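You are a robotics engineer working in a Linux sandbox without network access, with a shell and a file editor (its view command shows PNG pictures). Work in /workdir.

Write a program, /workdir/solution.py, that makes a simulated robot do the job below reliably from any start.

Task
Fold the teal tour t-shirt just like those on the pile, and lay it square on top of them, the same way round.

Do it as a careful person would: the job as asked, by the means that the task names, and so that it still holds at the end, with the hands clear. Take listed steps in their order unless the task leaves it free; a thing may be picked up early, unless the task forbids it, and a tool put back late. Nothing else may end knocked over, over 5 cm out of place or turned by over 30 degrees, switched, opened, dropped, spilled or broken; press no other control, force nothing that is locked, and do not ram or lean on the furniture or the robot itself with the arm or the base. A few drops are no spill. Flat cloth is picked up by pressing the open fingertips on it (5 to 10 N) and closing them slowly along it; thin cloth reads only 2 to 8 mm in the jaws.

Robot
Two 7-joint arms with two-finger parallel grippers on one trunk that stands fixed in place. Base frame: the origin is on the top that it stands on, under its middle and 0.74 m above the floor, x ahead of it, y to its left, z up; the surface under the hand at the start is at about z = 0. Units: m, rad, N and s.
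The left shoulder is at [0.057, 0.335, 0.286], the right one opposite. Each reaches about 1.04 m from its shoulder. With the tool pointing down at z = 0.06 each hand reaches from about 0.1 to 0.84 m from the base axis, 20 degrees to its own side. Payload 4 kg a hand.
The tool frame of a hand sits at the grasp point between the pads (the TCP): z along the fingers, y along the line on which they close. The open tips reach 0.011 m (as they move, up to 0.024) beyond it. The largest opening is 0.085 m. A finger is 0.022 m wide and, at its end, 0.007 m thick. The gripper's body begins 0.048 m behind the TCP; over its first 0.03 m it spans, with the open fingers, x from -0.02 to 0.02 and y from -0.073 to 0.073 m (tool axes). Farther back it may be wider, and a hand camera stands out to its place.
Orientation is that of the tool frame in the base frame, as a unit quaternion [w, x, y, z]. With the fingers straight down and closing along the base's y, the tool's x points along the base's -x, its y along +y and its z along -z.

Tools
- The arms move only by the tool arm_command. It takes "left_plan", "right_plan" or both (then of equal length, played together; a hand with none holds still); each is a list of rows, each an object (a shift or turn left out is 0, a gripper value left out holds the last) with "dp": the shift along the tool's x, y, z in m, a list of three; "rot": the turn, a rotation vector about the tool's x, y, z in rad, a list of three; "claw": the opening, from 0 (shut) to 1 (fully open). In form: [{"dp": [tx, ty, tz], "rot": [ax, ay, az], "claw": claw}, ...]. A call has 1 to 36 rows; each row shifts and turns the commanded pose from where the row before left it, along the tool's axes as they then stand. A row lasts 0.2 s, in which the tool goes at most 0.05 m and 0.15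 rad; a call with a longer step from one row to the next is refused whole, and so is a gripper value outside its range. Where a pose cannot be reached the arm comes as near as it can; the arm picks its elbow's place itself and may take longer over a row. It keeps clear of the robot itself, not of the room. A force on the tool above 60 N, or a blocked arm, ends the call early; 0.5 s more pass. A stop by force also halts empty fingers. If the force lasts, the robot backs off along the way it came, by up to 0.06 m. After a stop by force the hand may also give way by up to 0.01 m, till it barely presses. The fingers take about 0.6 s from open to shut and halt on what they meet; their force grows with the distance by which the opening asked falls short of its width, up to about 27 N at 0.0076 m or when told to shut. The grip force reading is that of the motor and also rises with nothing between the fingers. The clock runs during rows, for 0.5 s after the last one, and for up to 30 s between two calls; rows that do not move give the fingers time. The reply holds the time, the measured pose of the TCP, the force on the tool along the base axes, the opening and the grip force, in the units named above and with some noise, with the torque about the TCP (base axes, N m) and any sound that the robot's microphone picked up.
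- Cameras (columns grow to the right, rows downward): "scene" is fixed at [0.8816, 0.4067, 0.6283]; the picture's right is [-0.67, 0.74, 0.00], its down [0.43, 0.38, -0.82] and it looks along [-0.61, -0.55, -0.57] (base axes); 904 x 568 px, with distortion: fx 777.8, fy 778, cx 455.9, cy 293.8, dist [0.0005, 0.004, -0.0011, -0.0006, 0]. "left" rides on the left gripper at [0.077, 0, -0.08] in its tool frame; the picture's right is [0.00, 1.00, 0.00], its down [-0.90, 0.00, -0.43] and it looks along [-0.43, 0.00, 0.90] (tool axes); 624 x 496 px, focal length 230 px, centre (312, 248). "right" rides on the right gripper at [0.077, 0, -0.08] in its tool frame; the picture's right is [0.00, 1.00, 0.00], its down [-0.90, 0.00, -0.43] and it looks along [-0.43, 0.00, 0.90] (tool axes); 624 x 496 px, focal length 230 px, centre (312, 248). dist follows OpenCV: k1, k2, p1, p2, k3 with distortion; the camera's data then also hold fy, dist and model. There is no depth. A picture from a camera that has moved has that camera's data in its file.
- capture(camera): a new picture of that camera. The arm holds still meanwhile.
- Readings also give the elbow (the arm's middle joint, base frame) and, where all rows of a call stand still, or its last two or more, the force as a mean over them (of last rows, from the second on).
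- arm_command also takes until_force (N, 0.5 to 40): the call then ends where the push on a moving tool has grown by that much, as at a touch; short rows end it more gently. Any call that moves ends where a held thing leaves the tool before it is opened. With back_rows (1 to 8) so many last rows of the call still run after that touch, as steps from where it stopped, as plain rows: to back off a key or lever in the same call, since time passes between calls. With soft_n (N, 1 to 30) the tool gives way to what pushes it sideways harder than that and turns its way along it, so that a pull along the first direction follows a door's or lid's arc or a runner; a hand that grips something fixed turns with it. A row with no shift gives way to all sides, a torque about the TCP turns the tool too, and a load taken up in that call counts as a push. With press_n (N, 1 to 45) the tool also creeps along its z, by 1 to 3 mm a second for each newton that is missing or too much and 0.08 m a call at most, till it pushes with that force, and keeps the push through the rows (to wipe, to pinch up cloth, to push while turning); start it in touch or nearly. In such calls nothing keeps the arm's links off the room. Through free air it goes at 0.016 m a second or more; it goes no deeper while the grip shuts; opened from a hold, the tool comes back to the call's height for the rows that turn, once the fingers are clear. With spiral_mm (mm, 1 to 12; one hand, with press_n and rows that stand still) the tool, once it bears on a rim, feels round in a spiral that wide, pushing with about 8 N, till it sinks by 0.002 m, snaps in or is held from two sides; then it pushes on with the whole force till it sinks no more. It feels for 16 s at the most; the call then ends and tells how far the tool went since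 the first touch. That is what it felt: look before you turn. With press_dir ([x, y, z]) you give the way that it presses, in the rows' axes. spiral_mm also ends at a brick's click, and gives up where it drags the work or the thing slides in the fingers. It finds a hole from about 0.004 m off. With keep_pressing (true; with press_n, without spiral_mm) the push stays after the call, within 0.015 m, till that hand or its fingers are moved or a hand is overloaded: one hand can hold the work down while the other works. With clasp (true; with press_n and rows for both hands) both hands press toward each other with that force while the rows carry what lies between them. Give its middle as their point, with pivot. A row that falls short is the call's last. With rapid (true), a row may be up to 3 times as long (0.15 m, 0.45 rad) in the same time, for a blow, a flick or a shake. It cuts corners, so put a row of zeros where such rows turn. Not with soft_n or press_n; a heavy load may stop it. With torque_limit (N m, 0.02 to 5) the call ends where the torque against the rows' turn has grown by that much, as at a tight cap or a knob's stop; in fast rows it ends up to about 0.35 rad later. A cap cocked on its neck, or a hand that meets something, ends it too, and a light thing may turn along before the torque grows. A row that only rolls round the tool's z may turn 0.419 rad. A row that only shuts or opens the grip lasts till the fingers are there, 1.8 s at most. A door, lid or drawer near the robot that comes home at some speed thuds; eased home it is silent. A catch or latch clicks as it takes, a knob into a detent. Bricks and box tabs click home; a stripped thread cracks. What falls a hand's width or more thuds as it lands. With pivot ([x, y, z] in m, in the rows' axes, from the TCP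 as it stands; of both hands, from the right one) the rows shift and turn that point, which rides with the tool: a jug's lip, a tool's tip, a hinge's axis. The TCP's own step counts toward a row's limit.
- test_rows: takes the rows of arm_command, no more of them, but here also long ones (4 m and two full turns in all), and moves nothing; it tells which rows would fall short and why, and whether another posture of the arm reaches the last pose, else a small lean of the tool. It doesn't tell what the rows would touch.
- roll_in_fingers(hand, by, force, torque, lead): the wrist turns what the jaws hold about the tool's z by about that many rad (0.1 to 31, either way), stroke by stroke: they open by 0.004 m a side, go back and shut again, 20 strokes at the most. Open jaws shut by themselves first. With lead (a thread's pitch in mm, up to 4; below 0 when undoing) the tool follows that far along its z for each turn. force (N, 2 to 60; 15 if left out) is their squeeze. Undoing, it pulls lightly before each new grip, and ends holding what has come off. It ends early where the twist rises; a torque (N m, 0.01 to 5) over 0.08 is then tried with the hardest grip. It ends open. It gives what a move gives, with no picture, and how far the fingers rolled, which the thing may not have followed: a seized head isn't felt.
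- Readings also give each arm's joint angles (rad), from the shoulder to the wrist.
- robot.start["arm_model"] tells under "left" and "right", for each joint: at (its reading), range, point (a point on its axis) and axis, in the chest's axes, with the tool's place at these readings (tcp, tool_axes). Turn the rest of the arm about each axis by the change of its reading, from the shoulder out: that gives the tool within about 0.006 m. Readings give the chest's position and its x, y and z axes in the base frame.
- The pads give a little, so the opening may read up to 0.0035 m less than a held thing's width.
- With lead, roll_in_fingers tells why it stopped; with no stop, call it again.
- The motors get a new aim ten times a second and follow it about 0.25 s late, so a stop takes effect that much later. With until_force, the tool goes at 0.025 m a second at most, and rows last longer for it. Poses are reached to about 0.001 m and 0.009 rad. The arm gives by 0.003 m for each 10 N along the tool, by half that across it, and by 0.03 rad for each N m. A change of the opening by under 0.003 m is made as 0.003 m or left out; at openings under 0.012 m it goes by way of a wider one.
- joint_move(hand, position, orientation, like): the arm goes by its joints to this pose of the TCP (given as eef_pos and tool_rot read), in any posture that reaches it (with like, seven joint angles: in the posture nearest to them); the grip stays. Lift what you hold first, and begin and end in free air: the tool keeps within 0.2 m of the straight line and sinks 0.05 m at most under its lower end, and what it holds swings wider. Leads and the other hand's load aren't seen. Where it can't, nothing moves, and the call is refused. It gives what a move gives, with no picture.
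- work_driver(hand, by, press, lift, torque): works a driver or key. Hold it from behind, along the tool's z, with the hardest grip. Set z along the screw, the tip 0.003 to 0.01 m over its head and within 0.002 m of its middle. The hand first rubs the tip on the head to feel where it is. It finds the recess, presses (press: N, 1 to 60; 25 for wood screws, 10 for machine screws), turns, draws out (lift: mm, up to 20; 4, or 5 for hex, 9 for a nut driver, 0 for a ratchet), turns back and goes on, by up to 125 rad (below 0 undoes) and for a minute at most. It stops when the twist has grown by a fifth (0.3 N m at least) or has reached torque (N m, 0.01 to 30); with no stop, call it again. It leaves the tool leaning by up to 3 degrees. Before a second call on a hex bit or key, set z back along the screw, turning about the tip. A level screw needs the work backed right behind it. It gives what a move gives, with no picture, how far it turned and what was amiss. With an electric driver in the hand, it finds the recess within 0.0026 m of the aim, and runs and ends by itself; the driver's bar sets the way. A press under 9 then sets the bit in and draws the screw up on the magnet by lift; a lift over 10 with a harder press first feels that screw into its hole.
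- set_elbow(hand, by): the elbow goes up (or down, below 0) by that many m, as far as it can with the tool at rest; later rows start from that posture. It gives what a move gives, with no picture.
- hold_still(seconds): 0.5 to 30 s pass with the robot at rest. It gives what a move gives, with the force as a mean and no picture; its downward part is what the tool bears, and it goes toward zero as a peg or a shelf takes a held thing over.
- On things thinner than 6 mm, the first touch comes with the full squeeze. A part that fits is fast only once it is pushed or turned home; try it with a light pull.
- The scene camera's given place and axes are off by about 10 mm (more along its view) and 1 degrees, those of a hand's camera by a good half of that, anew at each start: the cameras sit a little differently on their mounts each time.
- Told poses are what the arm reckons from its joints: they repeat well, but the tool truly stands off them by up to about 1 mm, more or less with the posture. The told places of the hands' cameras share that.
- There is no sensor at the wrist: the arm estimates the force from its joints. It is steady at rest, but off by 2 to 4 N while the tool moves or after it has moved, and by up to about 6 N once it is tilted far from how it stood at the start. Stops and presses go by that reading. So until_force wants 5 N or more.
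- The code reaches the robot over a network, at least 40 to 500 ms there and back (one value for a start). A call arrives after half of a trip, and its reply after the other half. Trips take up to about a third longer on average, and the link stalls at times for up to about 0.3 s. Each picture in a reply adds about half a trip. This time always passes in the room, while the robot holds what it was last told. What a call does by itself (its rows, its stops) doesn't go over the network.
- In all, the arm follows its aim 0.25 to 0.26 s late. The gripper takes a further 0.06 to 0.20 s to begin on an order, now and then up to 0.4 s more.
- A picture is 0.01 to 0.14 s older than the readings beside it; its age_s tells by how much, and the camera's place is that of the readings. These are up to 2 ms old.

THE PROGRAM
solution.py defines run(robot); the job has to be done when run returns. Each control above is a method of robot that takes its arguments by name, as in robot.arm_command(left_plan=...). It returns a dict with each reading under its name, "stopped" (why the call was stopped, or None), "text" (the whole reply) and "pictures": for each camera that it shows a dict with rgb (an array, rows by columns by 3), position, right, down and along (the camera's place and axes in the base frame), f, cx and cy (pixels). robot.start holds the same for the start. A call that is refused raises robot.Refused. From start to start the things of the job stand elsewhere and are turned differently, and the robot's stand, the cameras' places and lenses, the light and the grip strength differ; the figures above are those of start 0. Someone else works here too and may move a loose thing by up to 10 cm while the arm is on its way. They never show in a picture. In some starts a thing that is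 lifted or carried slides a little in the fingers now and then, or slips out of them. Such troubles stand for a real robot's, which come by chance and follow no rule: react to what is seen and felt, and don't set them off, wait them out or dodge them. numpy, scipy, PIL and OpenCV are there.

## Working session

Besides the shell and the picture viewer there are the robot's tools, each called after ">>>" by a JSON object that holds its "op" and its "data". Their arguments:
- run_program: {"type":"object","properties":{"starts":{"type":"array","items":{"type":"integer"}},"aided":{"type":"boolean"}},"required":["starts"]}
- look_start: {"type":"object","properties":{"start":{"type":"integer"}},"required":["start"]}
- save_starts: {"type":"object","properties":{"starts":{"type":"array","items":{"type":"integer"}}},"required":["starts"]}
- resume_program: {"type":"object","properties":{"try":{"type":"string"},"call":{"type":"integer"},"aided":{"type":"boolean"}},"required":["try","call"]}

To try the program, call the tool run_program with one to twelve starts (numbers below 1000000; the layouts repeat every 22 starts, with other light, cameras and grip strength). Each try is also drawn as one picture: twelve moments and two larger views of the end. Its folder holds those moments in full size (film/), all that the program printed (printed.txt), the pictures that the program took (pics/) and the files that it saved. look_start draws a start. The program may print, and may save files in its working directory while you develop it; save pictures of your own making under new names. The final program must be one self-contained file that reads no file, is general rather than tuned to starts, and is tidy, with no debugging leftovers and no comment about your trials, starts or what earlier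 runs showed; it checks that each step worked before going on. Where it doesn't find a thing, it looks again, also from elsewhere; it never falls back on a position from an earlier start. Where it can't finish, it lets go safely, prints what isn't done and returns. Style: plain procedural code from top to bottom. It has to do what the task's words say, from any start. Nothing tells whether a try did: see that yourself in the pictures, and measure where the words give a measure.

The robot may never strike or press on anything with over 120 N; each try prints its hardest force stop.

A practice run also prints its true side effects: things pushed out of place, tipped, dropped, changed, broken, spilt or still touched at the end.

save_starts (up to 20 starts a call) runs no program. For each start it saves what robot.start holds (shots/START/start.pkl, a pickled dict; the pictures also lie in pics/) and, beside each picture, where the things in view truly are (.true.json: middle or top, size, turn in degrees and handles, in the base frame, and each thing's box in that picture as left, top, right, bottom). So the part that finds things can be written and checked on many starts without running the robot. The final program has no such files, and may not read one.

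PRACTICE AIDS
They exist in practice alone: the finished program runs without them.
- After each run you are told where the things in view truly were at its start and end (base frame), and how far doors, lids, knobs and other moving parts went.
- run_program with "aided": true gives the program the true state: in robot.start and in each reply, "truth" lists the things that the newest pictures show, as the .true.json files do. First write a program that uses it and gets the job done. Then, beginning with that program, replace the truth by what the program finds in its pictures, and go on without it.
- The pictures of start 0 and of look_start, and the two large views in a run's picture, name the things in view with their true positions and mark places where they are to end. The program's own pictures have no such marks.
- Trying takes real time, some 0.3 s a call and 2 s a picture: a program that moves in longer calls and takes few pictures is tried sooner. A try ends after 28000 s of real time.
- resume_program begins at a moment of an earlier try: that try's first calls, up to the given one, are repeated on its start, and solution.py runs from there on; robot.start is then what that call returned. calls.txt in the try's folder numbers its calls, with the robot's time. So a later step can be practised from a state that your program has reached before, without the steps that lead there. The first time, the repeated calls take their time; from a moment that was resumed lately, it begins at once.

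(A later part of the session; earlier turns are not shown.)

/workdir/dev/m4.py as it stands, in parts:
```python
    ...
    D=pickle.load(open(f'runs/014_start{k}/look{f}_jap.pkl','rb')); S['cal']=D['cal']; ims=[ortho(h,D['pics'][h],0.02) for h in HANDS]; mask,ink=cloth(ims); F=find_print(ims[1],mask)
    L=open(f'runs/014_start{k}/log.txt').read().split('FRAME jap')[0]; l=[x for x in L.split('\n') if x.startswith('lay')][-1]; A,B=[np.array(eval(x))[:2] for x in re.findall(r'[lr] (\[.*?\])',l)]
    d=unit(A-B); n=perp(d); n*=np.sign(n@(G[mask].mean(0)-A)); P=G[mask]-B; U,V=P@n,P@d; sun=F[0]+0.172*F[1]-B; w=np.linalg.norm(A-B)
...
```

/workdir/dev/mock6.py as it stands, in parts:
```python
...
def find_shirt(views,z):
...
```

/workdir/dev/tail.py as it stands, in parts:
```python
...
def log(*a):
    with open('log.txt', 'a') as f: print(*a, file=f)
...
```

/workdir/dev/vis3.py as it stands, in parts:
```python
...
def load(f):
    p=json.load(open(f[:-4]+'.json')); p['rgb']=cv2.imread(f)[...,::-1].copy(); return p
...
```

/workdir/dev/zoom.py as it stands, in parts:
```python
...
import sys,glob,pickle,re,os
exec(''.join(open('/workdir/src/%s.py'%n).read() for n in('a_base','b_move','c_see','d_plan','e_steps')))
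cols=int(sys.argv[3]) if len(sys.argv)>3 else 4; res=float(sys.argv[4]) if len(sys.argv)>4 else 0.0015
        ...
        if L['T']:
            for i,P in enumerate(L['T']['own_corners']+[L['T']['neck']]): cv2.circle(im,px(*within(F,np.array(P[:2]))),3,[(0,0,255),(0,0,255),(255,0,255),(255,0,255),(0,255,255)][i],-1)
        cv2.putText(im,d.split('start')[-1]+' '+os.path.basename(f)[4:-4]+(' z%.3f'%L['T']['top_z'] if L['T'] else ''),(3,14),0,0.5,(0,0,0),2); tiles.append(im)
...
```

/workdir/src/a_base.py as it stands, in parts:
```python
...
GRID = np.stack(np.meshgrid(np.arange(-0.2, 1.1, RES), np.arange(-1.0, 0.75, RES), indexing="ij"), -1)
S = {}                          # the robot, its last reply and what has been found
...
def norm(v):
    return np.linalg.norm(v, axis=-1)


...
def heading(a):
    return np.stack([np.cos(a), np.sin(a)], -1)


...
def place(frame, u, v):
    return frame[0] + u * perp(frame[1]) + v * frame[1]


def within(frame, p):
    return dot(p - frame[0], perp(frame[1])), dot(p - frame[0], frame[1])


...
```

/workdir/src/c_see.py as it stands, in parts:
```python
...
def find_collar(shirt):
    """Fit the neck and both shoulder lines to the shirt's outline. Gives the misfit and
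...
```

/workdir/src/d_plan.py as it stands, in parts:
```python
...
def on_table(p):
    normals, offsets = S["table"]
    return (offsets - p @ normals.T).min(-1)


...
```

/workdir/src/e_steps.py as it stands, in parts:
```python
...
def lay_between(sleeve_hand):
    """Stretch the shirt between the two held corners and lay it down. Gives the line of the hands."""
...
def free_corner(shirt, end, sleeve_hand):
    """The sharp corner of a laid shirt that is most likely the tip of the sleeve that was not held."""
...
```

View /workdir/runs/015_start46/film.png

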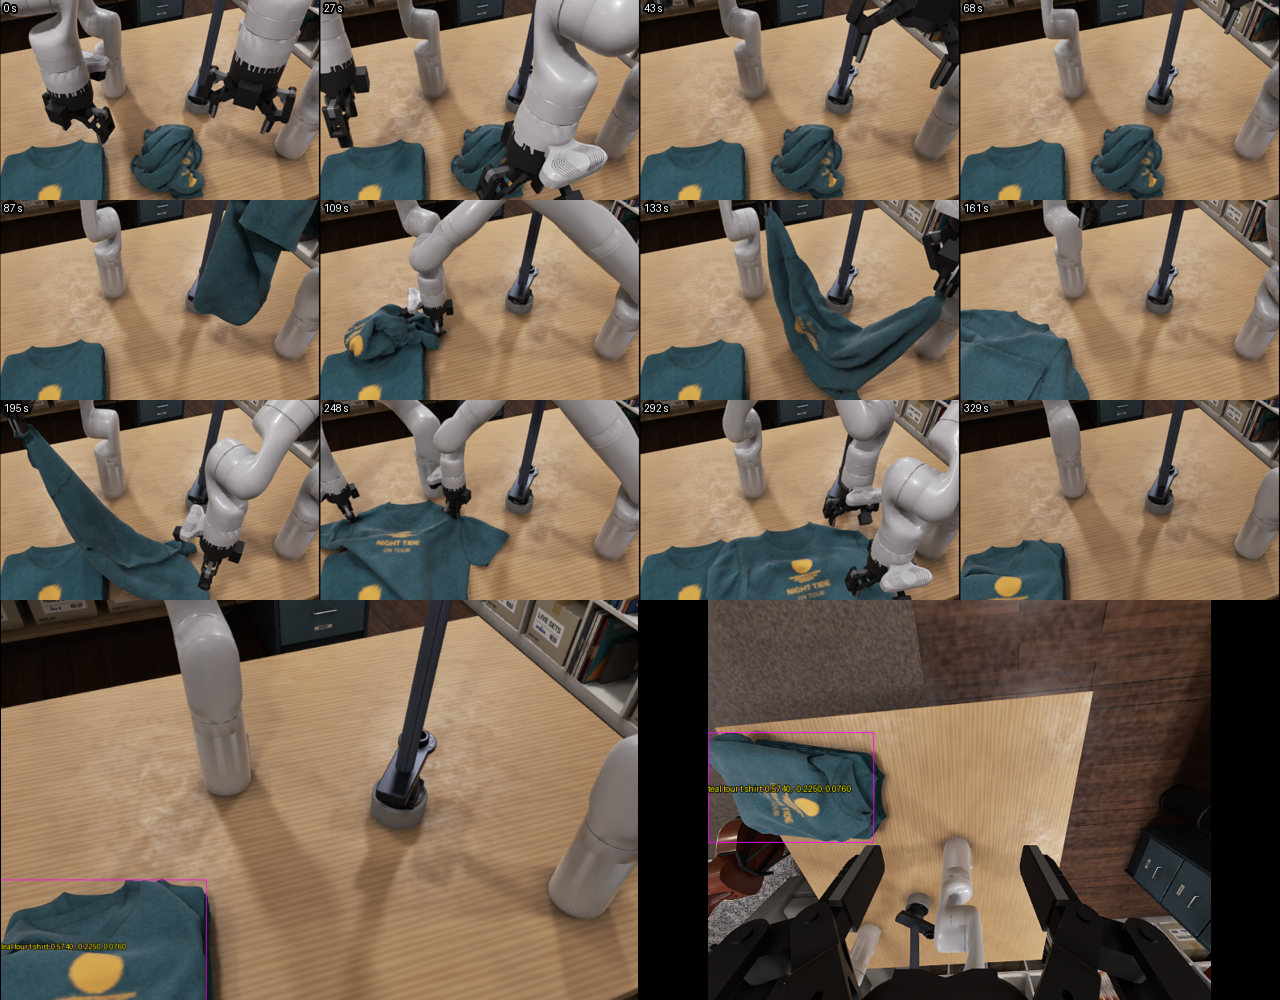

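```bash
cd /workdir; cat > dev/lay_t.py <<'E'
import sys,glob,pickle,re,os
exec(''.join(open('/workdir/src/%s.py'%n).read() for n in('a_base','b_move','c_see','d_plan','e_steps')))
N=['h0','h1','u0','u1']
for d in sorted(glob.glob(sys.argv[1]),key=lambda d:int(d.split('start')[-1])):
    lines=[l for l in open(d+'/log.txt') if l.startswith('  LINE')]
    for f,l in zip(sorted(glob.glob(d+'/look*lay_between.pkl')),lines):
        L=pickle.load(open(f,'rb')); S.clear(); S.update(L['S']); S['inside']=on_table(GRID)
        sh=find_shirt(L['data'],0.006); h=l.split()[1]; end=np.array(eval(l[l.index('['):l.index(']')+1])); T=np.array(L['T']['own_corners'])[:,:2]
        held=[ '%s %.2f'%(N[norm(T-p).argmin()],norm(T-p).min()) for p in (end[:2]+s*end[4]/2*heading(end[3]) for s in(1,-1))]
        e,c=find_collar(sh); fr=(c[:2],heading(c[2])); ink=max(i[norm(GRID-place(fr,0,0.2))<0.1].sum() for i in sh['inks'])
        k=free_corner(sh,end,h)
        print(d[-2:],f[-18:-16],'guess',h,'held',held,'collar %.4f err %.3f ink %.0f'%(e,norm(place(fr,0,0.015)-L['T']['neck'][:2]),ink),np.round(c[3:],2),'corner %s %.3f'%(N[norm(T-k).argmin()],norm(T-k).min()),'sleeves',[np.round(within(fr,p),2).tolist() for p in T[2:]])
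E
python3 dev/lay_t.py 'runs/015_*'
```

```text
44 05 guess right held ['h0 0.04', 'u0 0.23'] collar 0.0071 err 0.386 ink 0 [-0.86  0.82  0.58] corner u0 0.024 sleeves [[-0.25, 0.2], [-0.06, 0.03]]
44 07 guess right held ['u0 0.05', 'h0 0.01'] collar 0.0030 err 0.004 ink 63 [0.62 0.16 0.95] corner h1 0.242 sleeves [[0.32, 0.19], [-0.34, 0.12]]
44 09 guess left held ['u0 0.24', 'h0 0.03'] collar 0.0067 err 0.353 ink 0 [0.13 1.55 1.02] corner u0 0.018 sleeves [[0.19, 0.37], [0.19, 0.08]]
44 12 guess left held ['h0 0.01', 'u0 0.01'] collar 0.0045 err 0.397 ink 0 [1.56 0.03 1.07] corner u1 0.025 sleeves [[0.41, -0.02], [-0.04, 0.43]]
44 14 guess left held ['h1 0.05', 'u1 0.03'] collar 0.0056 err 0.339 ink 0 [1.54 0.15 1.  ] corner u0 0.019 sleeves [[-0.15, 0.37], [0.39, 0.02]]
44 16 guess right held ['h0 0.04', 'u0 0.01'] collar 0.0016 err 0.004 ink 0 [0.49 0.48 0.95] corner u1 0.017 sleeves [[-0.3, 0.14], [0.34, 0.17]]
45 05 guess right held ['h0 0.03', 'u0 0.01'] collar 0.0022 err 0.006 ink 0 [0.53 0.52 0.95] corner u1 0.055 sleeves [[-0.33, 0.15], [0.28, 0.23]]
46 05 guess right held ['h0 0.02', 'u0 0.02'] collar 0.0024 err 0.007 ink 0 [0.46 0.51 0.9 ] corner u1 0.025 sleeves [[-0.32, 0.14], [0.32, 0.14]]
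46 07 guess left held ['h1 0.02', 'u1 0.05'] collar 0.0027 err 0.000 ink 259 [0.63 0.49 0.94] corner u0 0.021 sleeves [[0.33, 0.18], [-0.33, 0.13]]
47 05 guess left held ['h0 0.01', 'u1 0.29'] collar 0.0063 err 0.469 ink 0 [0.28 0.64 0.91] corner h1 0.187 sleeves [[-0.16, -0.09], [-0.24, -0.08]]
47 07 guess left held ['u1 0.30', 'h0 0.17'] collar 0.0060 err 0.158 ink 0 [0.02 0.41 0.68] corner u0 0.019 sleeves [[-0.18, 0.06], [-0.13, 0.09]]
47 09 guess left held ['u1 0.01', 'u0 0.04'] collar 0.0065 err 0.250 ink 0 [-0.93  0.01  0.92] corner h0 0.042 sleeves [[-0.04, 0.62], [0.12, -0.05]]
47 12 guess left held ['u0 0.01', 'h0 0.01'] collar 0.0024 err 0.007 ink 19 [0.51 0.47 0.96] corner u0 0.221 sleeves [[0.14, 0.06], [-0.33, 0.14]]
47 14 guess right held ['u1 0.27', 'h1 0.01'] collar 0.0058 err 0.231 ink 0 [-0.39  0.3   0.95] corner h0 0.008 sleeves [[0.03, 0.33], [0.14, 0.22]]
47 16 guess left held ['h0 0.01', 'u0 0.02'] collar 0.0073 err 0.499 ink 0 [0.37 0.38 0.98] corner u1 0.022 sleeves [[0.52, -0.06], [0.11, 0.4]]
50 05 guess right held ['h0 0.02', 'u0 0.01'] collar 0.0022 err 0.002 ink 129 [0.45 0.38 0.89] corner u1 0.025 sleeves [[0.33, 0.12], [-0.35, 0.12]]
51 05 guess right held ['h0 0.10', 'u0 0.01'] collar 0.0044 err 0.004 ink 0 [0.53 0.52 0.8 ] corner u1 0.021 sleeves [[-0.29, 0.1], [0.34, 0.17]]
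51 07 guess right held ['u1 0.05', 'h1 0.03'] collar 0.0017 err 0.004 ink 0 [0.63 0.48 0.98] corner u0 0.017 sleeves [[-0.36, 0.15], [0.31, 0.19]]
51 09 guess left held ['u0 0.01', 'h0 0.01'] collar 0.0021 err 0.002 ink 405 [0.52 0.46 0.95] corner u1 0.031 sleeves [[0.32, 0.13], [-0.32, 0.19]]
53 05 guess right held ['h0 0.02', 'u0 0.01'] collar 0.0014 err 0.001 ink 354 [0.45 0.4  0.97] corner u1 0.036 sleeves [[0.32, 0.12], [-0.32, 0.17]]
53 07 guess left held ['u1 0.05', 'h1 0.07'] collar 0.0019 err 0.001 ink 0 [0.43 0.67 0.95] corner h0 0.259 sleeves [[-0.3, 0.16], [0.33, 0.16]]
53 09 guess right held ['u0 0.22', 'h0 0.01'] collar 0.0059 err 0.416 ink 0 [-0.41  0.55  0.6 ] corner h1 0.007 sleeves [[-0.28, 0.07], [-0.06, 0.01]]
53 12 guess left held ['h1 0.04', 'u1 0.04'] collar 0.0099 err 0.352 ink 0 [-0.99  0.27  0.34] corner u0 0.021 sleeves [[-0.16, 0.07], [0.36, 0.41]]
53 14 guess left held ['h0 0.01', 'u0 0.06'] collar 0.0047 err 0.520 ink 0 [ 0.44 -0.36  0.84] corner u1 0.053 sleeves [[0.47, 0.15], [-0.04, 0.39]]
53 16 guess left held ['h1 0.06', 'u1 0.07'] collar 0.0066 err 0.507 ink 0 [0.26 0.28 0.85] corner u0 0.052 sleeves [[0.04, 0.39], [0.45, 0.09]]
54 05 guess left held ['u0 0.02', 'h0 0.05'] collar 0.0022 err 0.002 ink 652 [0.51 0.55 0.96] corner u1 0.023 sleeves [[0.33, 0.15], [-0.34, 0.17]]
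56 05 guess right held ['h1 0.05', 'u1 0.07'] collar 0.0022 err 0.005 ink 0 [0.5  0.51 0.95] corner u1 0.224 sleeves [[-0.35, 0.16], [0.14, 0.06]]
57 07 guess left held ['u0 0.08', 'h0 0.04'] collar 0.0036 err 0.023 ink 0 [0.85 0.07 1.08] corner u0 0.203 sleeves [[0.11, 0.02], [-0.38, 0.06]]
57 09 guess left held ['h1 0.03', 'u1 0.27'] collar 0.0061 err 0.313 ink 0 [0.13 1.61 1.02] corner h0 0.008 sleeves [[0.26, -0.1], [0.18, -0.3]]
57 11 guess left held ['u0 0.02', 'h0 0.01'] collar 0.0027 err 0.007 ink 331 [0.36 0.39 1.03] corner u0 0.261 sleeves [[0.17, 0.04], [-0.34, 0.09]]
60 05 guess left held ['h0 0.01', 'u0 0.01'] collar 0.0018 err 0.003 ink 0 [0.43 0.58 0.97] corner u1 0.024 sleeves [[-0.29, 0.13], [0.35, 0.15]]
60 07 guess right held ['u1 0.06', 'h1 0.03'] collar 0.0063 err 0.026 ink 0 [0.65 0.62 0.57] corner u0 0.022 sleeves [[-0.29, 0.2], [0.32, 0.17]]
60 09 guess left held ['u0 0.01', 'h0 0.01'] collar 0.0021 err 0.006 ink 606 [0.49 0.46 0.97] corner u1 0.020 sleeves [[0.31, 0.15], [-0.34, 0.17]]
63 05 guess left held ['h0 0.02', 'u0 0.31'] collar 0.0052 err 0.494 ink 0 [ 1.16 -0.04  0.98] corner u1 0.133 sleeves [[-0.3, -0.15], [-0.21, -0.16]]
63 07 guess left held ['u0 0.02', 'u1 0.11'] collar 0.0120 err 0.124 ink 0 [ 0.52 -0.04  0.99] corner h1 0.026 sleeves [[0.18, -0.1], [-0.02, 0.42]]
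63 09 guess left held ['u1 0.18', 'h1 0.03'] collar 0.0037 err 0.081 ink 0 [ 1.1  -0.23  0.99] corner u1 0.026 sleeves [[-0.27, -0.06], [0.09, 0.02]]
63 12 guess left held ['h1 0.02', 'u1 0.05'] collar 0.0087 err 0.238 ink 0 [0.24 0.54 0.54] corner u0 0.020 sleeves [[0.12, 0.01], [-0.41, 0.37]]
63 14 guess left held ['h0 0.01', 'u0 0.03'] collar 0.0097 err 0.457 ink 0 [1.36 2.94 0.86] corner u1 0.022 sleeves [[0.47, 0.02], [0.02, 0.46]]
63 16 guess left held ['u0 0.10', 'u1 0.03'] collar 0.0071 err 0.338 ink 0 [0.2  1.55 1.02] corner h1 0.006 sleeves [[0.36, -0.09], [0.43, 0.51]]
```

```bash
cd /workdir && cat src/a_base.py src/b_move.py
```

```text
"""Fold a crumpled t-shirt and lay it on the pile of folded ones.

1. Survey: calibrate the hand cameras, find the table's edges and the pile.
2. Spread: hang the shirt from a corner, take the end that hangs lowest with the
   other hand and lay it down between both, until the collar lies open.
3. Halve: lift it by the shoulders and lay it down with the hem folded under.
4. Stack: lift it along one side's fold line and lay it on the pile so that both
   sides fold under.

Places on the shirt are (u, v): u across from the middle, v down from the collar.
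A frame is (middle of the collar, direction from the collar to the hem).
"""
import itertools

import cv2
import numpy as np
from scipy import ndimage as ndi
from scipy.optimize import least_squares
from scipy.spatial.transform import Rotation

HANDS = ("left", "right")
SIDE = {"left": 1, "right": -1}
OTHER = {"left": "right", "right": "left"}
BASE = {"left": np.array([0.06, 0.33]), "right": np.array([0.06, -0.33])}
MAST = np.zeros(2)
SHOULDER_Z, UPPER_ARM, FOREARM, HAND = 0.286, 0.4208, 0.3143, 0.334
ARM_REACH = 1.05
TIP = 0.024                     # from the TCP to the ends of the shut fingers
JAW = 0.085
BODY = np.array([[x, y, -0.07] for x in (-0.02, 0.02) for y in (-0.06, 0.06)]   # from the fingertips, tool axes
                + [[x, y, -0.04] for x in (-0.015, 0.015) for y in (-0.05, 0.05)]
                + [[0.105, y, -0.1] for y in (-0.025, 0.025)]
                + [[0.05 * np.cos(a), 0.05 * np.sin(a), z] for a in np.arange(8) * np.pi / 4 for z in (-0.14, -0.33)])

SHIRT_LENGTH = 0.665
FOLDED = np.array([0.275, 0.35])    # first guess at the width and length of a folded shirt
COLLAR_U = 0.077
SHOULDER_SLOPE = 0.47
SUN_V = 0.172                   # middle of the round print
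HOLD_U, HOLD_V = 0.2, 0.08      # where the shoulders are held
LOOP = 0.044                    # cloth used up by the bend of a fold
HALVE_TOLERANCE = 0.025
ATTEMPTS, TIME_LIMIT = 15, 1400

RES = 0.0025
CORNER = np.array([-0.2, -1.0])
GRID = np.stack(np.meshgrid(np.arange(-0.2, 1.1, RES), np.arange(-1.0, 0.75, RES), indexing="ij"), -1)

S = {}                          # the robot, its last reply and what has been found


class Mishap(Exception):
    """A step did not work; the shirt has to be put down and looked at again."""


# ---------------------------------------------------------------- geometry

def turn(v):
    return Rotation.from_rotvec(v).as_matrix()


def norm(v):
    return np.linalg.norm(v, axis=-1)


def unit(v):
    return v / np.maximum(norm(v), 1e-9)[..., None]


def perp(v):
    return np.stack([-v[..., 1], v[..., 0]], -1)


def dot(a, b):
    return (a * b).sum(-1)


def angle(v):
    return np.arctan2(v[..., 1], v[..., 0])


def heading(a):
    return np.stack([np.cos(a), np.sin(a)], -1)


def wrap(a, period=2 * np.pi):
    return (a + period / 2) % period - period / 2


def eased(n):
    u = np.arange(1, n + 1) / n
    return u - np.sin(2 * np.pi * u) / (2 * np.pi)


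def place(frame, u, v):
    return frame[0] + u * perp(frame[1]) + v * frame[1]


def within(frame, p):
    return dot(p - frame[0], perp(frame[1])), dot(p - frame[0], frame[1])


def off_segment(a, b, p):
    t = np.clip(dot(p - a, b - a) / np.maximum(dot(b - a, b - a), 1e-9), 0, 1)
    return norm(a + t[..., None] * (b - a) - p)


# ---------------------------------------------------------------- moving

def pose(hand):
    """Place of the fingertips, and the tool's axes."""
    w, x, y, z = S["reply"][hand + "_tool_rot"]
    axes = Rotation.from_quat([x, y, z, w]).as_matrix()
    return np.array(S["reply"][hand + "_eef_pos"], float) + TIP * axes[:, 2], axes


def tip(hand):
    return pose(hand)[0]


def gap(hand):
    return S["reply"][hand + "_finger_gap"]


def holding(hand):
    return 0.0012 < gap(hand) < 0.025


def azimuth(hand, p):
    return angle(p[:2] - BASE[hand])


def twist_in(hand, p, axes):
    """How far a tool with these axes is turned about its own z, from the plane of its arm."""
    return wrap(angle(axes[:2, 0] + axes[2, 0] / (1 - axes[2, 2]) * axes[:2, 2]) - azimuth(hand, p))


def twist_of(hand):
    return twist_in(hand, *pose(hand))


def ground(p):
    """Height of what lies under p; it rises a little ahead of the pile's edge."""
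    return S["top"] * np.clip(1.5 - off_pile(p[..., :2]) / 0.02, 0, 1) if "pile" in S else 0 * p[..., 0]


def aim(hand, p, twist, lean=0.0):
    """Tool axes at p: as near to the given outward lean as the arm allows."""
    a, t = azimuth(hand, p), np.linspace(-0.6, 1.7, 461)
    out, up = norm(p[:2] - BASE[hand]) - HAND * np.sin(t), p[2] + HAND * np.cos(t) - SHOULDER_Z
    span = np.hypot(out, up)
    bend = np.arccos(np.clip((FOREARM ** 2 + span ** 2 - UPPER_ARM ** 2) / (2 * FOREARM * span), -1, 1))
    wrist = np.arctan2(up, out) - bend + np.pi / 2 - t
    strain = np.maximum([span - 0.705, 0.27 - span, 0.5 * (0.14 - out), 0.2 * (wrist - 1.9)], 0).sum(0)
    lean = t[(0.02 * abs(t - lean) + strain).argmin()]
    return turn(-lean * np.r_[perp(heading(a)), 0]) @ turn([0, 0, a + twist]) @ np.diag([1.0, -1.0, -1.0])


def sunk(p, axes):
    """How deep the gripper's body would be in the table or the pile."""
    body = p + BODY @ axes.T
    return max(0.0, (ground(body) + 0.006 - body[:, 2]).max())


def goal(hand, p, twist, opening=None, lean=0.0):
    """The pose nearest to p that is in reach and clear of the table and the pile."""
    out = p[:2] - BASE[hand]
    far = np.sqrt(ARM_REACH ** 2 - (p[2] - SHOULDER_Z) ** 2)
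    near = np.interp(p[2], [0.3, 0.45, 0.62, 0.8], [0.15, 0.19, 0.22, 0.28])
    p = np.r_[BASE[hand] + unit(out) * np.clip(norm(out), near, far), p[2]]
    p[2] = max(p[2], ground(p) + 0.012)
    axes = aim(hand, p, np.clip(twist, -2.8, 2.8), lean)
    return p + [0, 0, sunk(p, axes)], axes, opening


def shifted(hand, by, opening=None):
    p, axes = pose(hand)
    return p + by, axes, opening


def move(legs, step=0.13, **options):
    """Go through legs, each a dict of hand: (fingertips, axes, opening), in rows of at most step."""
    hands = [h for h in HANDS if any(h in leg for leg in legs)]
    rapid = step > 0.045
    now, plans = {h: pose(h) for h in hands}, {h: [] for h in hands}
    for leg in legs:
        ends = {h: leg.get(h, (*now[h], None)) for h in hands}
        spins = {h: Rotation.from_matrix(now[h][1].T @ ends[h][1]).as_rotvec() for h in hands}
        rows = 1 + int(max(max(norm(ends[h][0] - now[h][0]) / step, norm(spins[h]) / (0.4 if rapid else 0.14))
                           for h in hands))
        for h in hands:
            axes = now[h][1]
            for _ in range(rows):
                turned = axes @ turn(spins[h] / rows)
                shift = axes.T @ ((ends[h][0] - now[h][0]) / rows - TIP * (turned - axes)[:, 2])
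                row = {"dp": shift.tolist(), "rot": (spins[h] / rows).tolist()}
                if ends[h][2] is not None:
                    row["claw"] = float(ends[h][2] / JAW)
                plans[h].append(row)
                axes = turned
            now[h] = ends[h][0], axes
    if rapid:
        options["rapid"] = True
    for i in range(0, len(plans[hands[0]]), 36):
        S["reply"] = S["robot"].arm_command(**{h + "_plan": plans[h][i:i + 36] for h in hands}, **options)
        stopped = S["reply"]["stopped"]
        if stopped and ("left the tool" in stopped or "until_force" not in options):
            raise Mishap(stopped)


def posture(hand, p, axes):
    """Joint angles, roughly, that reach this pose with the elbow up."""
    wrist = p - HAND * axes[:, 2] - np.r_[BASE[hand], SHOULDER_Z]
    a, span = angle(wrist), np.clip(norm(wrist), 0.25, 0.73)
    shoulder = (np.arctan2(norm(wrist[:2]), wrist[2])
                - np.arccos((UPPER_ARM ** 2 + span ** 2 - FOREARM ** 2) / (2 * UPPER_ARM * span)))
    elbow = np.pi - np.arccos((UPPER_ARM ** 2 + FOREARM ** 2 - span ** 2) / (2 * UPPER_ARM * FOREARM))
    lean = np.arctan2(axes[:2, 2] @ heading(a), -axes[2, 2])
    return [float(q) for q in (-SIDE[hand] * a, shoulder, 0, elbow, 0, np.pi - shoulder - elbow - lean,
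                               -SIDE[hand] * twist_in(hand, p, axes))]


def travel(goals):
    """Bring empty hands to their goals through free air."""
    low = {h: goal(h, np.r_[tip(h)[:2], S["top"] + 0.13], twist_of(h)) for h in goals if tip(h)[2] < S["top"] + 0.09}
    if low:
        move([low])
    todo = sorted(goals, key=lambda h: -norm(goals[h][0] - tip(OTHER[h])))
    for hand in todo * 2:
        p, axes = goals[hand][:2]
        if hand not in todo:
            continue
        x, y, z, w = Rotation.from_matrix(axes).as_quat().tolist()
        try:
            S["reply"] = S["robot"].joint_move(hand=hand, position=(p - TIP * axes[:, 2]).tolist(),
                                               orientation=[w, x, y, z], like=posture(hand, p, axes))
        except S["robot"].Refused:
            continue
        if S["reply"]["stopped"]:
            raise Mishap(S["reply"]["stopped"])
        todo = [h for h in todo if h != hand]
    if todo:
        move([{h: goals[h] for h in todo}])


def parked(hand):
    return goal(hand, np.array([0.3, SIDE[hand] * 0.62, 0.45]), np.clip(twist_of(hand), -1.5, 1.5), JAW)


def grip_pose(hand, spot, closing, later=0.0, beside=None):
    """Pose in which both fingertips touch the cloth at spot and close about along closing. The tool is
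    to be turned by later afterwards; the other hand may be at work beside it."""
    options = []
    for twist in np.arange(-2.6, 2.61, 0.04):
        axes = aim(hand, spot, twist)
        p = spot + [0, 0, 0.02 * abs(axes[2, 1]) + 0.008 * abs(axes[2, 0])]
        cost = (abs(wrap(angle(axes[:, 1]) - angle(closing), np.pi)) + 6 * abs(axes[2, 1]) + 80 * sunk(p, axes)
                + 0.03 * abs(twist + later / 2) + 2 * max(0, abs(twist + later) - 2.6))
        if beside is not None:
            cost += 3 * max(0, 0.16 - norm(spot[:2] + 0.08 * axes[:2, 0] - beside[:2]))
        options.append((cost, p, axes))
    return min(options, key=lambda option: option[0])[1:]


def pinch(poses, opening=0.04, least=0.0018):
    """Press the open fingertips on the cloth and close them along it, till each hand holds at least so much."""
    def at(hand, width, up, wiggle=0.0):
        p, axes = poses[hand]
        short = 0.057 - np.sqrt(0.057 ** 2 - (width / 2 - 0.0063) ** 2)     # open fingers end short of shut ones
        return p + short * axes[:, 2] + [0, 0, up], axes @ turn([0, 0, wiggle]), width

    hands = list(poses)
    travel({h: at(h, opening, S["top"] + 0.09) for h in hands})
    move([{h: at(h, opening, S["top"] + 0.015) for h in hands}], 0.04)
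    for deeper in (0.0, 0.0015, 0.003):
        down = [{h: at(h, opening, up) for h in hands} for up in (0.012, 0.012, 0.006, -deeper)]
        shut = [{h: at(h, opening * (1 - i / 7), 0.001 * i / 7 - deeper, 0.015 * (-1) ** i) for h in hands}
                for i in range(1, 8)]
        move(down + shut + [{}], 0.012)
        hands = [h for h in hands if gap(h) < least]
        if not hands:
            return
        opening = 0.05
        move([{h: shifted(h, [0, 0, 0.002], opening) for h in hands}, {}], 0.012)
    raise Mishap("the fingers caught too little cloth")


def let_go(hands, away=np.zeros(2)):
    move([{h: shifted(h, [0, 0, 0.002], 0.04) for h in hands}, {h: shifted(h, [0, 0, 0.004]) for h in hands}, {},
          {h: shifted(h, np.r_[away, 0.05]) for h in hands}, {h: shifted(h, np.r_[away, 0.09], JAW) for h in hands}], 0.03)


def open_hands():
    shut = [h for h in HANDS if gap(h) < 0.9 * JAW]
    if shut:
        move([{h: shifted(h, [0, 0, 0.003], JAW) for h in shut}, {}, {}], 0.03)


def line():
    """Middle (x, y, z), direction from right to left and length of the line between the hands."""
    left, right = tip("left"), tip("right")
    return np.r_[(left + right) / 2, np.pi / 2 + wrap(angle(left - right) - np.pi / 2), norm(left - right)]


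def sweep(lines, step=0.13):
    """Take the line between the hands through these; the tools turn with it."""
    turned = line()[3]
    yaw = {h: twist_of(h) + azimuth(h, tip(h)) - turned for h in HANDS}
    legs = []
    for x, y, z, a, width in lines:
        ends = {h: np.r_[[x, y] + SIDE[h] * width / 2 * heading(a), z] for h in HANDS}
        for h in HANDS * 2:     # where one hand falls short, the other must not pull away from it
            ends[h] = goal(h, ends[h], 0)[0]
            between = ends[OTHER[h]] - ends[h]
            ends[OTHER[h]] = ends[h] + unit(between) * min(norm(between), width)
        legs.append({h: goal(h, ends[h], yaw[h] + a - azimuth(h, ends[h])) for h in HANDS})
    move(legs, step)
    if not all(holding(h) for h in HANDS):
        raise Mishap("the cloth slipped out of the fingers")


def glide(end):
    """Take the line there so gently that the cloth hardly swings."""
    start = line()
    way = norm((end - start)[:3]) + abs(end - start)[3] * end[4] / 2
    sweep([start + (end - start) * share for share in eased(4 + int(way / 0.055))])


def lay(end, outward, track):
    """Carry the cloth to the start of the track, follow it and let go. The track is a list of
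    (distance outward, height) from the line end."""
    track = np.array(track, float)
    travelled = np.r_[0, np.cumsum(norm(np.diff(track, axis=0)))]
    marks = np.concatenate([np.linspace(a, b, 2 + int((b - a) / 0.042))[1:] for a, b in zip(travelled, travelled[1:])])
    lines = [end + np.r_[np.interp(t, travelled, track[:, 0]) * outward, np.interp(t, travelled, track[:, 1]), 0, 0]
             for t in np.r_[0, marks]]
    glide(np.r_[lines[0][:2], max(lines[0][2] + 0.03, line()[2] - 0.05), lines[0][3:]])
    sweep(lines, 0.06)
    let_go(HANDS, -0.02 * outward)
```

```bash
cd /workdir && cat src/c_see.py
```

```text
# ---------------------------------------------------------------- seeing

def capture(hand):
    return hand, S["robot"].capture(camera=hand)["pictures"][hand]


def camera(view, mounts):
    """Place and axes of the view's camera, corrected for how it sits on its mount."""
    hand, picture = view
    axes = np.stack([picture["right"], picture["down"], picture["along"]], 1)
    return picture["position"] + axes @ mounts[hand][:3], axes @ turn(mounts[hand][3:])


def features(picture):
    grey = cv2.createCLAHE(3, (6, 6)).apply(cv2.cvtColor(picture["rgb"], cv2.COLOR_RGB2GRAY))
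    no_fingers = np.full(grey.shape, 255, np.uint8)
    no_fingers[int(picture["cy"]) + 40:] = 0
    points, looks = cv2.SIFT_create(1500, contrastThreshold=0.02, enable_precise_upscale=True).detectAndCompute(grey, no_fingers)
    rays = (np.reshape([p.pt for p in points], (-1, 2)) - [picture["cx"] - 0.5, picture["cy"] - 0.5]) / picture["f"]
    return np.c_[rays, np.ones(len(rays))], looks


def calibrate(views):
    """The errors of the two camera mounts that make the views agree with each other."""
    found, pairs = [features(picture) for _, picture in views], []
    for i, j in itertools.combinations(range(len(views)), 2):
        if min(len(found[i][0]), len(found[j][0])) > 3 and norm(np.subtract(views[i][1]["position"], views[j][1]["position"])) > 0.05:
            same = np.array([(a.queryIdx, a.trainIdx) for a, b in cv2.BFMatcher().knnMatch(found[i][1], found[j][1], 2)
                             if a.distance < 0.75 * b.distance])
            if len(same) > 3:
                pairs.append((i, j, found[i][0][same[:, 0]], found[j][0][same[:, 1]]))

    def pixels_off(x):
        cameras, off = [camera(view, {"left": x[:6], "right": x[6:]}) for view in views], []
        for i, j, a, b in pairs:
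            (p, first), (q, second) = cameras[i], cameras[j]
            across_a, across_b = np.cross(q - p, a @ first.T), np.cross(b @ second.T, q - p)
            off.append(views[i][1]["f"] * dot(across_a, b @ second.T)
                       / np.hypot(norm((across_a @ second)[:, :2]), norm((across_b @ first)[:, :2])))
        return off

    x, likely = np.zeros(12), np.tile([0.005] * 3 + [0.01] * 3, 2)
    for gate, scale in ((14, 3), (4, 1), (1.5, 0.4)):
        pairs = [(i, j, a[abs(off) < gate], b[abs(off) < gate]) for (i, j, a, b), off in zip(pairs, pixels_off(x))]
        x = least_squares(lambda x: np.concatenate(pixels_off(x) + [0.5 * x / likely]), x,
                          x_scale=likely, loss="cauchy", f_scale=scale).x
    return {"left": x[:6], "right": x[6:]}


def from_above(view, z, grid=GRID):
    """The view's colours at the points of a level grid."""
    (origin, axes), picture = camera(view, S["mounts"]), view[1]
    rays = (grid - origin[:2]) @ axes[:2] + (z - origin[2]) * axes[2]
    pixels = rays[..., :2] / np.maximum(rays[..., 2:], 1e-3) * picture["f"] + [picture["cx"] - 0.5, picture["cy"] - 0.5]
    image = cv2.remap(picture["rgb"], np.clip(pixels, -9, 2000).astype(np.float32), None, cv2.INTER_LINEAR)
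    return cv2.GaussianBlur(image.astype(np.float32), (0, 0), 0.7) + 1


def tints(image, table):
    """Logarithms of red, green and blue, measured against the wood within the mask table."""
    wood = image[table & (image[..., 0] > 1.25 * image[..., 2]) & (image[..., 0] > 60)]
    if len(wood) < 100:
        raise Mishap("the table is not in view")
    return np.moveaxis(np.log(image / np.median(wood[::5], 0)), -1, 0)


def materials(image, table):
    """Masks of the cloth, with its print, and of bare wood."""
    r, g, b = tints(image, table)
    teal = ndi.binary_opening((r - g < -0.42) & (r - b < -0.7) & (g > -1.9))
    teal |= ndi.binary_dilation(teal, iterations=2) & (r - b < -0.4) & (r - g < -0.22)
    gold = (g - b > 0.2) & (r - b > 0.2) & (g > -0.15) & ndi.binary_dilation(teal, iterations=14)
    cloth = solid(teal | gold)
    return cloth, (abs(r - b) < 0.4) & (abs(r - g) < 0.2) & (g > -1.1) & ~cloth


def solid(mask):
    mask = ndi.binary_opening(mask)
    return ndi.binary_fill_holes(mask | ndi.binary_closing(mask, iterations=3))


def contour(mask):
    outlines = cv2.findContours(mask.astype(np.uint8), cv2.RETR_EXTERNAL, cv2.CHAIN_APPROX_NONE)[0]
    return max(outlines, key=len)[:, 0, ::-1] * RES + CORNER


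def field(values):
    return lambda p: ndi.map_coordinates(values, np.moveaxis((p - CORNER) / RES, -1, 0), order=1, mode="nearest")


def distance_to(mask):
    """A function that tells how far points lie outside the mask (below 0: inside)."""
    outside, inside = [cv2.distanceTransform(m.astype(np.uint8), cv2.DIST_L2, cv2.DIST_MASK_PRECISE) for m in (~mask, mask)]
    return field(cv2.GaussianBlur(outside - inside - 0.5 * np.sign(outside - inside), (0, 0), 0.8) * RES)


def find_table(views):
    """Outward normals and offsets of the table's four edges."""
    grid = np.stack(np.meshgrid(np.arange(-0.95, 1.25, 0.005), np.arange(-1.3, 1.1, 0.005), indexing="ij"), -1)
    votes, ahead = 0, norm(grid - [0.2, -0.1]) < 0.2
    for view in views:
        image = from_above(view, 0.0, grid)
        r, g, b = tints(image, ahead)
        votes = votes + ((abs(r - g) < 0.12) & (abs(g - b) < 0.2) & (g > -0.45) | materials(image, ahead)[0])
    slope = np.stack(np.gradient(cv2.GaussianBlur(votes.astype(np.float32), (0, 0), 1)), -1)
    points, slope = grid[norm(slope) > 0.05], slope[norm(slope) > 0.05]
    tables = []
    for a in np.radians(np.arange(0, 90, 0.5)):
        normals = heading(a + np.arange(4) * np.pi / 2)
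        edges = np.array([np.histogram(points @ n, 260, (0.1, 1.4), weights=-slope @ n)[0] for n in normals])
        tables.append((edges.max(1).sum(), normals, 0.1025 + 0.005 * edges.argmax(1)))
    return max(tables, key=lambda table: table[0])[1:]


def ink_in(image, mask):
    """How fully each point of the cloth is printed, from 0 to 1."""
    inner = ndi.binary_erosion(mask, iterations=3)
    if not inner.any():
        return np.zeros(mask.shape)
    plain, full = np.percentile(image[inner, 0], [50, 99.5])
    return np.clip((image[..., 0] - 1.5 * plain) / max(full - 1.5 * plain, 10), 0, 1) * inner * (image[..., 0] > 0.9 * image[..., 2])


def find_prints(ink):
    """The frames of the shirts whose print shows: a sun, with lettering below it."""
    disc = np.hypot(*np.mgrid[-12:13, -12:13]) <= 11
    fill, frames = cv2.filter2D(ink, -1, disc / disc.sum()), []
    points, weights = GRID[ink > 0.1], ink[ink > 0.1]
    while fill.max() > 0.6:
        sun = GRID[np.unravel_index(fill.argmax(), fill.shape)]
        fill[norm(GRID - sun) < 0.12] = 0
        for _ in range(3):
            sun = points[(norm(points - sun) < 0.034) & (weights > 0.5)].mean(0)
        letters = (norm(points - sun) > 0.04) & (norm(points - sun) < 0.135)
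        offsets, strength = points[letters] - sun, weights[letters]
        if strength.sum() > 40:
            rough = angle(strength @ offsets)
            rows = [(np.sum(ndi.gaussian_filter1d(np.histogram(offsets @ heading(a), 140, (0, 0.14), weights=strength)[0], 2) ** 2), a)
                    for a in rough + np.radians(np.arange(-10, 10.1, 0.5))]
            down = heading((rough + max(rows)[1]) / 2)
            frames.append((sun - SUN_V * down, down))
    return frames


def top_edge(u):
    """How far the neck or the shoulder lies below the collar's tips."""
    return np.where(abs(u) < COLLAR_U, 0.021 * (1 - (abs(u) / COLLAR_U) ** 2.6), (abs(u) - COLLAR_U) * np.tan(SHOULDER_SLOPE))


def folded_outline(frame, width, length):
    u, v = np.linspace(-1, 1, 15)[:, None] * (width / 2 - 0.015), np.linspace(0.05, length - 0.015, 18)[:, None]
    return np.vstack([place(frame, u, top_edge(u)), place(frame, u, length), place(frame, width / 2, v), place(frame, -width / 2, v)])


def find_pile(view, near=None):
    """Frame, width and length of the folded shirt whose outline fits best round a print, or None."""
    image = from_above(view, S["top"])
    mask = materials(image, S["inside"] > 0.03)[0] & (S["inside"] > -0.15)
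    distance, fits = distance_to(mask), []

    def misfit(x):
        return np.r_[distance(folded_outline((x[:2], heading(x[2])), x[3], x[4])), 0.1 * (x[3:] - FOLDED)]

    for frame in find_prints(ink_in(image, mask)):
        if near is None or norm(place(frame, 0, SUN_V) - place(near, 0, SUN_V)) < 0.14:
            x = np.r_[frame[0], angle(frame[1]), FOLDED]
            for scale in (0.01, 0.003):
                x = least_squares(misfit, x, loss="cauchy", f_scale=scale, x_scale=[1, 1, 5, 1, 1], max_nfev=30).x
            fits.append((np.median(abs(misfit(x))), (x[:2], heading(x[2])), x[3], x[4]))
    best = min(fits, key=lambda fit: fit[0], default=(1,))
    return best[1:] if best[0] < 0.006 else None


def pile_height(above, views):
    """The height at which the other views show the pile's print where the view from above does."""
    origin, sun = camera(above, S["mounts"])[0], place(S["pile"], 0, SUN_V + 0.03)
    patch = np.stack(np.meshgrid(*[np.arange(-0.09, 0.09, RES)] * 2, indexing="ij"), -1)

    def agreement(z):
        grid = origin[:2] + (sun + patch - origin[:2]) * (origin[2] - z) / (origin[2] - S["top"])
        reds = [np.maximum(image[..., 0] - image[..., 2], 0).ravel() for image in (from_above(v, z, grid) for v in [above] + views)]
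        return sum(max(0, unit(reds[0]) @ unit(red)) ** 8 for red in reds[1:])

    return max(np.arange(0.01, 0.14, 0.001), key=agreement)


def hidden_by_pile(view):
    """Mask of what the pile covers in this view."""
    origin = camera(view, S["mounts"])[0]
    foot = folded_outline(S["pile"], S["width"], S["length"])
    corners = np.vstack([foot, origin[:2] + (foot - origin[:2]) * origin[2] / (origin[2] - S["top"])])
    mask = np.zeros(GRID.shape[:2], np.uint8)
    cv2.fillConvexPoly(mask, cv2.convexHull(np.int32((corners - CORNER)[:, ::-1] / RES + 0.5)), 1)
    return cv2.dilate(mask, cv2.getStructuringElement(cv2.MORPH_ELLIPSE, (13, 13))) > 0


def find_shirt(views, z):
    """What the views show of the shirt beside the pile, or None."""
    images, hidden = [from_above(view, z) for view in views], [hidden_by_pile(view) for view in views]
    cloth, wood = np.swapaxes([materials(image, S["inside"] > 0.03) for image in images], 0, 1)
    cloth = (cloth & ~np.array(hidden)).any(0) & ~wood.any(0) & (S["inside"] > -0.01) & (GRID[..., 0] > -0.1)
    parts, count = ndi.label(ndi.binary_opening(cloth))
    sizes = np.bincount(parts[ndi.binary_erosion(cloth, iterations=4)], minlength=count + 2)[1:]
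    if sizes.max() * RES ** 2 < 0.001:
        return None
    mask = solid(parts == 1 + sizes.argmax())
    return {"mask": mask, "points": GRID[mask], "outline": contour(mask), "hidden": np.all(hidden, 0),
            "inks": [ink_in(image, mask & ~covered) for image, covered in zip(images, hidden)]}


def print_frame(shirt):
    frames = [frame for ink in shirt["inks"] for frame in find_prints(ink)[:1]]
    return (np.mean([f[0] for f in frames], 0), unit(np.sum([f[1] for f in frames], 0))) if frames else None


def find_collar(shirt):
    """Fit the neck and both shoulder lines to the shirt's outline. Gives the misfit and
    (x, y, direction, slope of the shoulder at +u, of that at -u, scale of the neck)."""
    distance, outline = distance_to(shirt["mask"]), shirt["outline"]
    neck, run = np.linspace(-0.07, 0.07, 15)[:, None], np.arange(0.008, 0.14, 0.012)[:, None]
    weights = np.r_[np.full(15, 1.5), np.tile(np.linspace(1, 0.5, len(run)), 2)]

    def misfit(x):
        frame, scale = (x[:, None, :2], heading(x[:, None, 2])), x[:, 5, None, None]
        edge = [place(frame, neck * scale, top_edge(neck))]
        for side, slope in ((1, x[:, 3, None, None]), (-1, x[:, 4, None, None])):
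            edge.append(place(frame, side * (COLLAR_U * scale + run * np.cos(slope)), run * np.sin(slope)))
        chest = distance(place(frame, np.array([[-0.05], [0], [0.05]]), 0.07))
        return np.c_[distance(np.concatenate(edge, 1)) * weights, np.maximum(chest + 0.03, 0),
                     0.02 * (x[:, 3:5] - SHOULDER_SLOPE), 0.08 * (x[:, 5] - 1)]

    guesses = []
    for steps in range(46, 74, 4):
        ahead = np.roll(outline, steps, 0)
        for side in (1, -1):
            x = np.c_[(outline + ahead) / 2, angle(outline - ahead) + side * np.pi / 2,
                      np.tile([SHOULDER_SLOPE, SHOULDER_SLOPE, 1], (len(outline), 1))]
            guesses.append(x[abs(norm(outline - ahead) - 2 * COLLAR_U) < 0.012])
    guesses = np.vstack(guesses)
    guesses = guesses[room(guesses[:, :2]) > 0.025]
    if not len(guesses):
        return 1.0, None
    cost, fits = (np.minimum(abs(misfit(guesses)), 0.012) ** 2).sum(1), []
    for _ in range(4):
        x = guesses[cost.argmin()]
        cost[norm(guesses[:, :2] - x[:2]) < 0.03] = np.inf
        fit = least_squares(lambda x: misfit(x[None])[0], x, loss="soft_l1", f_scale=0.004,
                            x_scale=[1, 1, 10, 10, 10, 10], max_nfev=25)
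        fits.append((np.sqrt(np.mean(fit.fun ** 2)), fit.x))
    return min(fits, key=lambda fit: fit[0])
```

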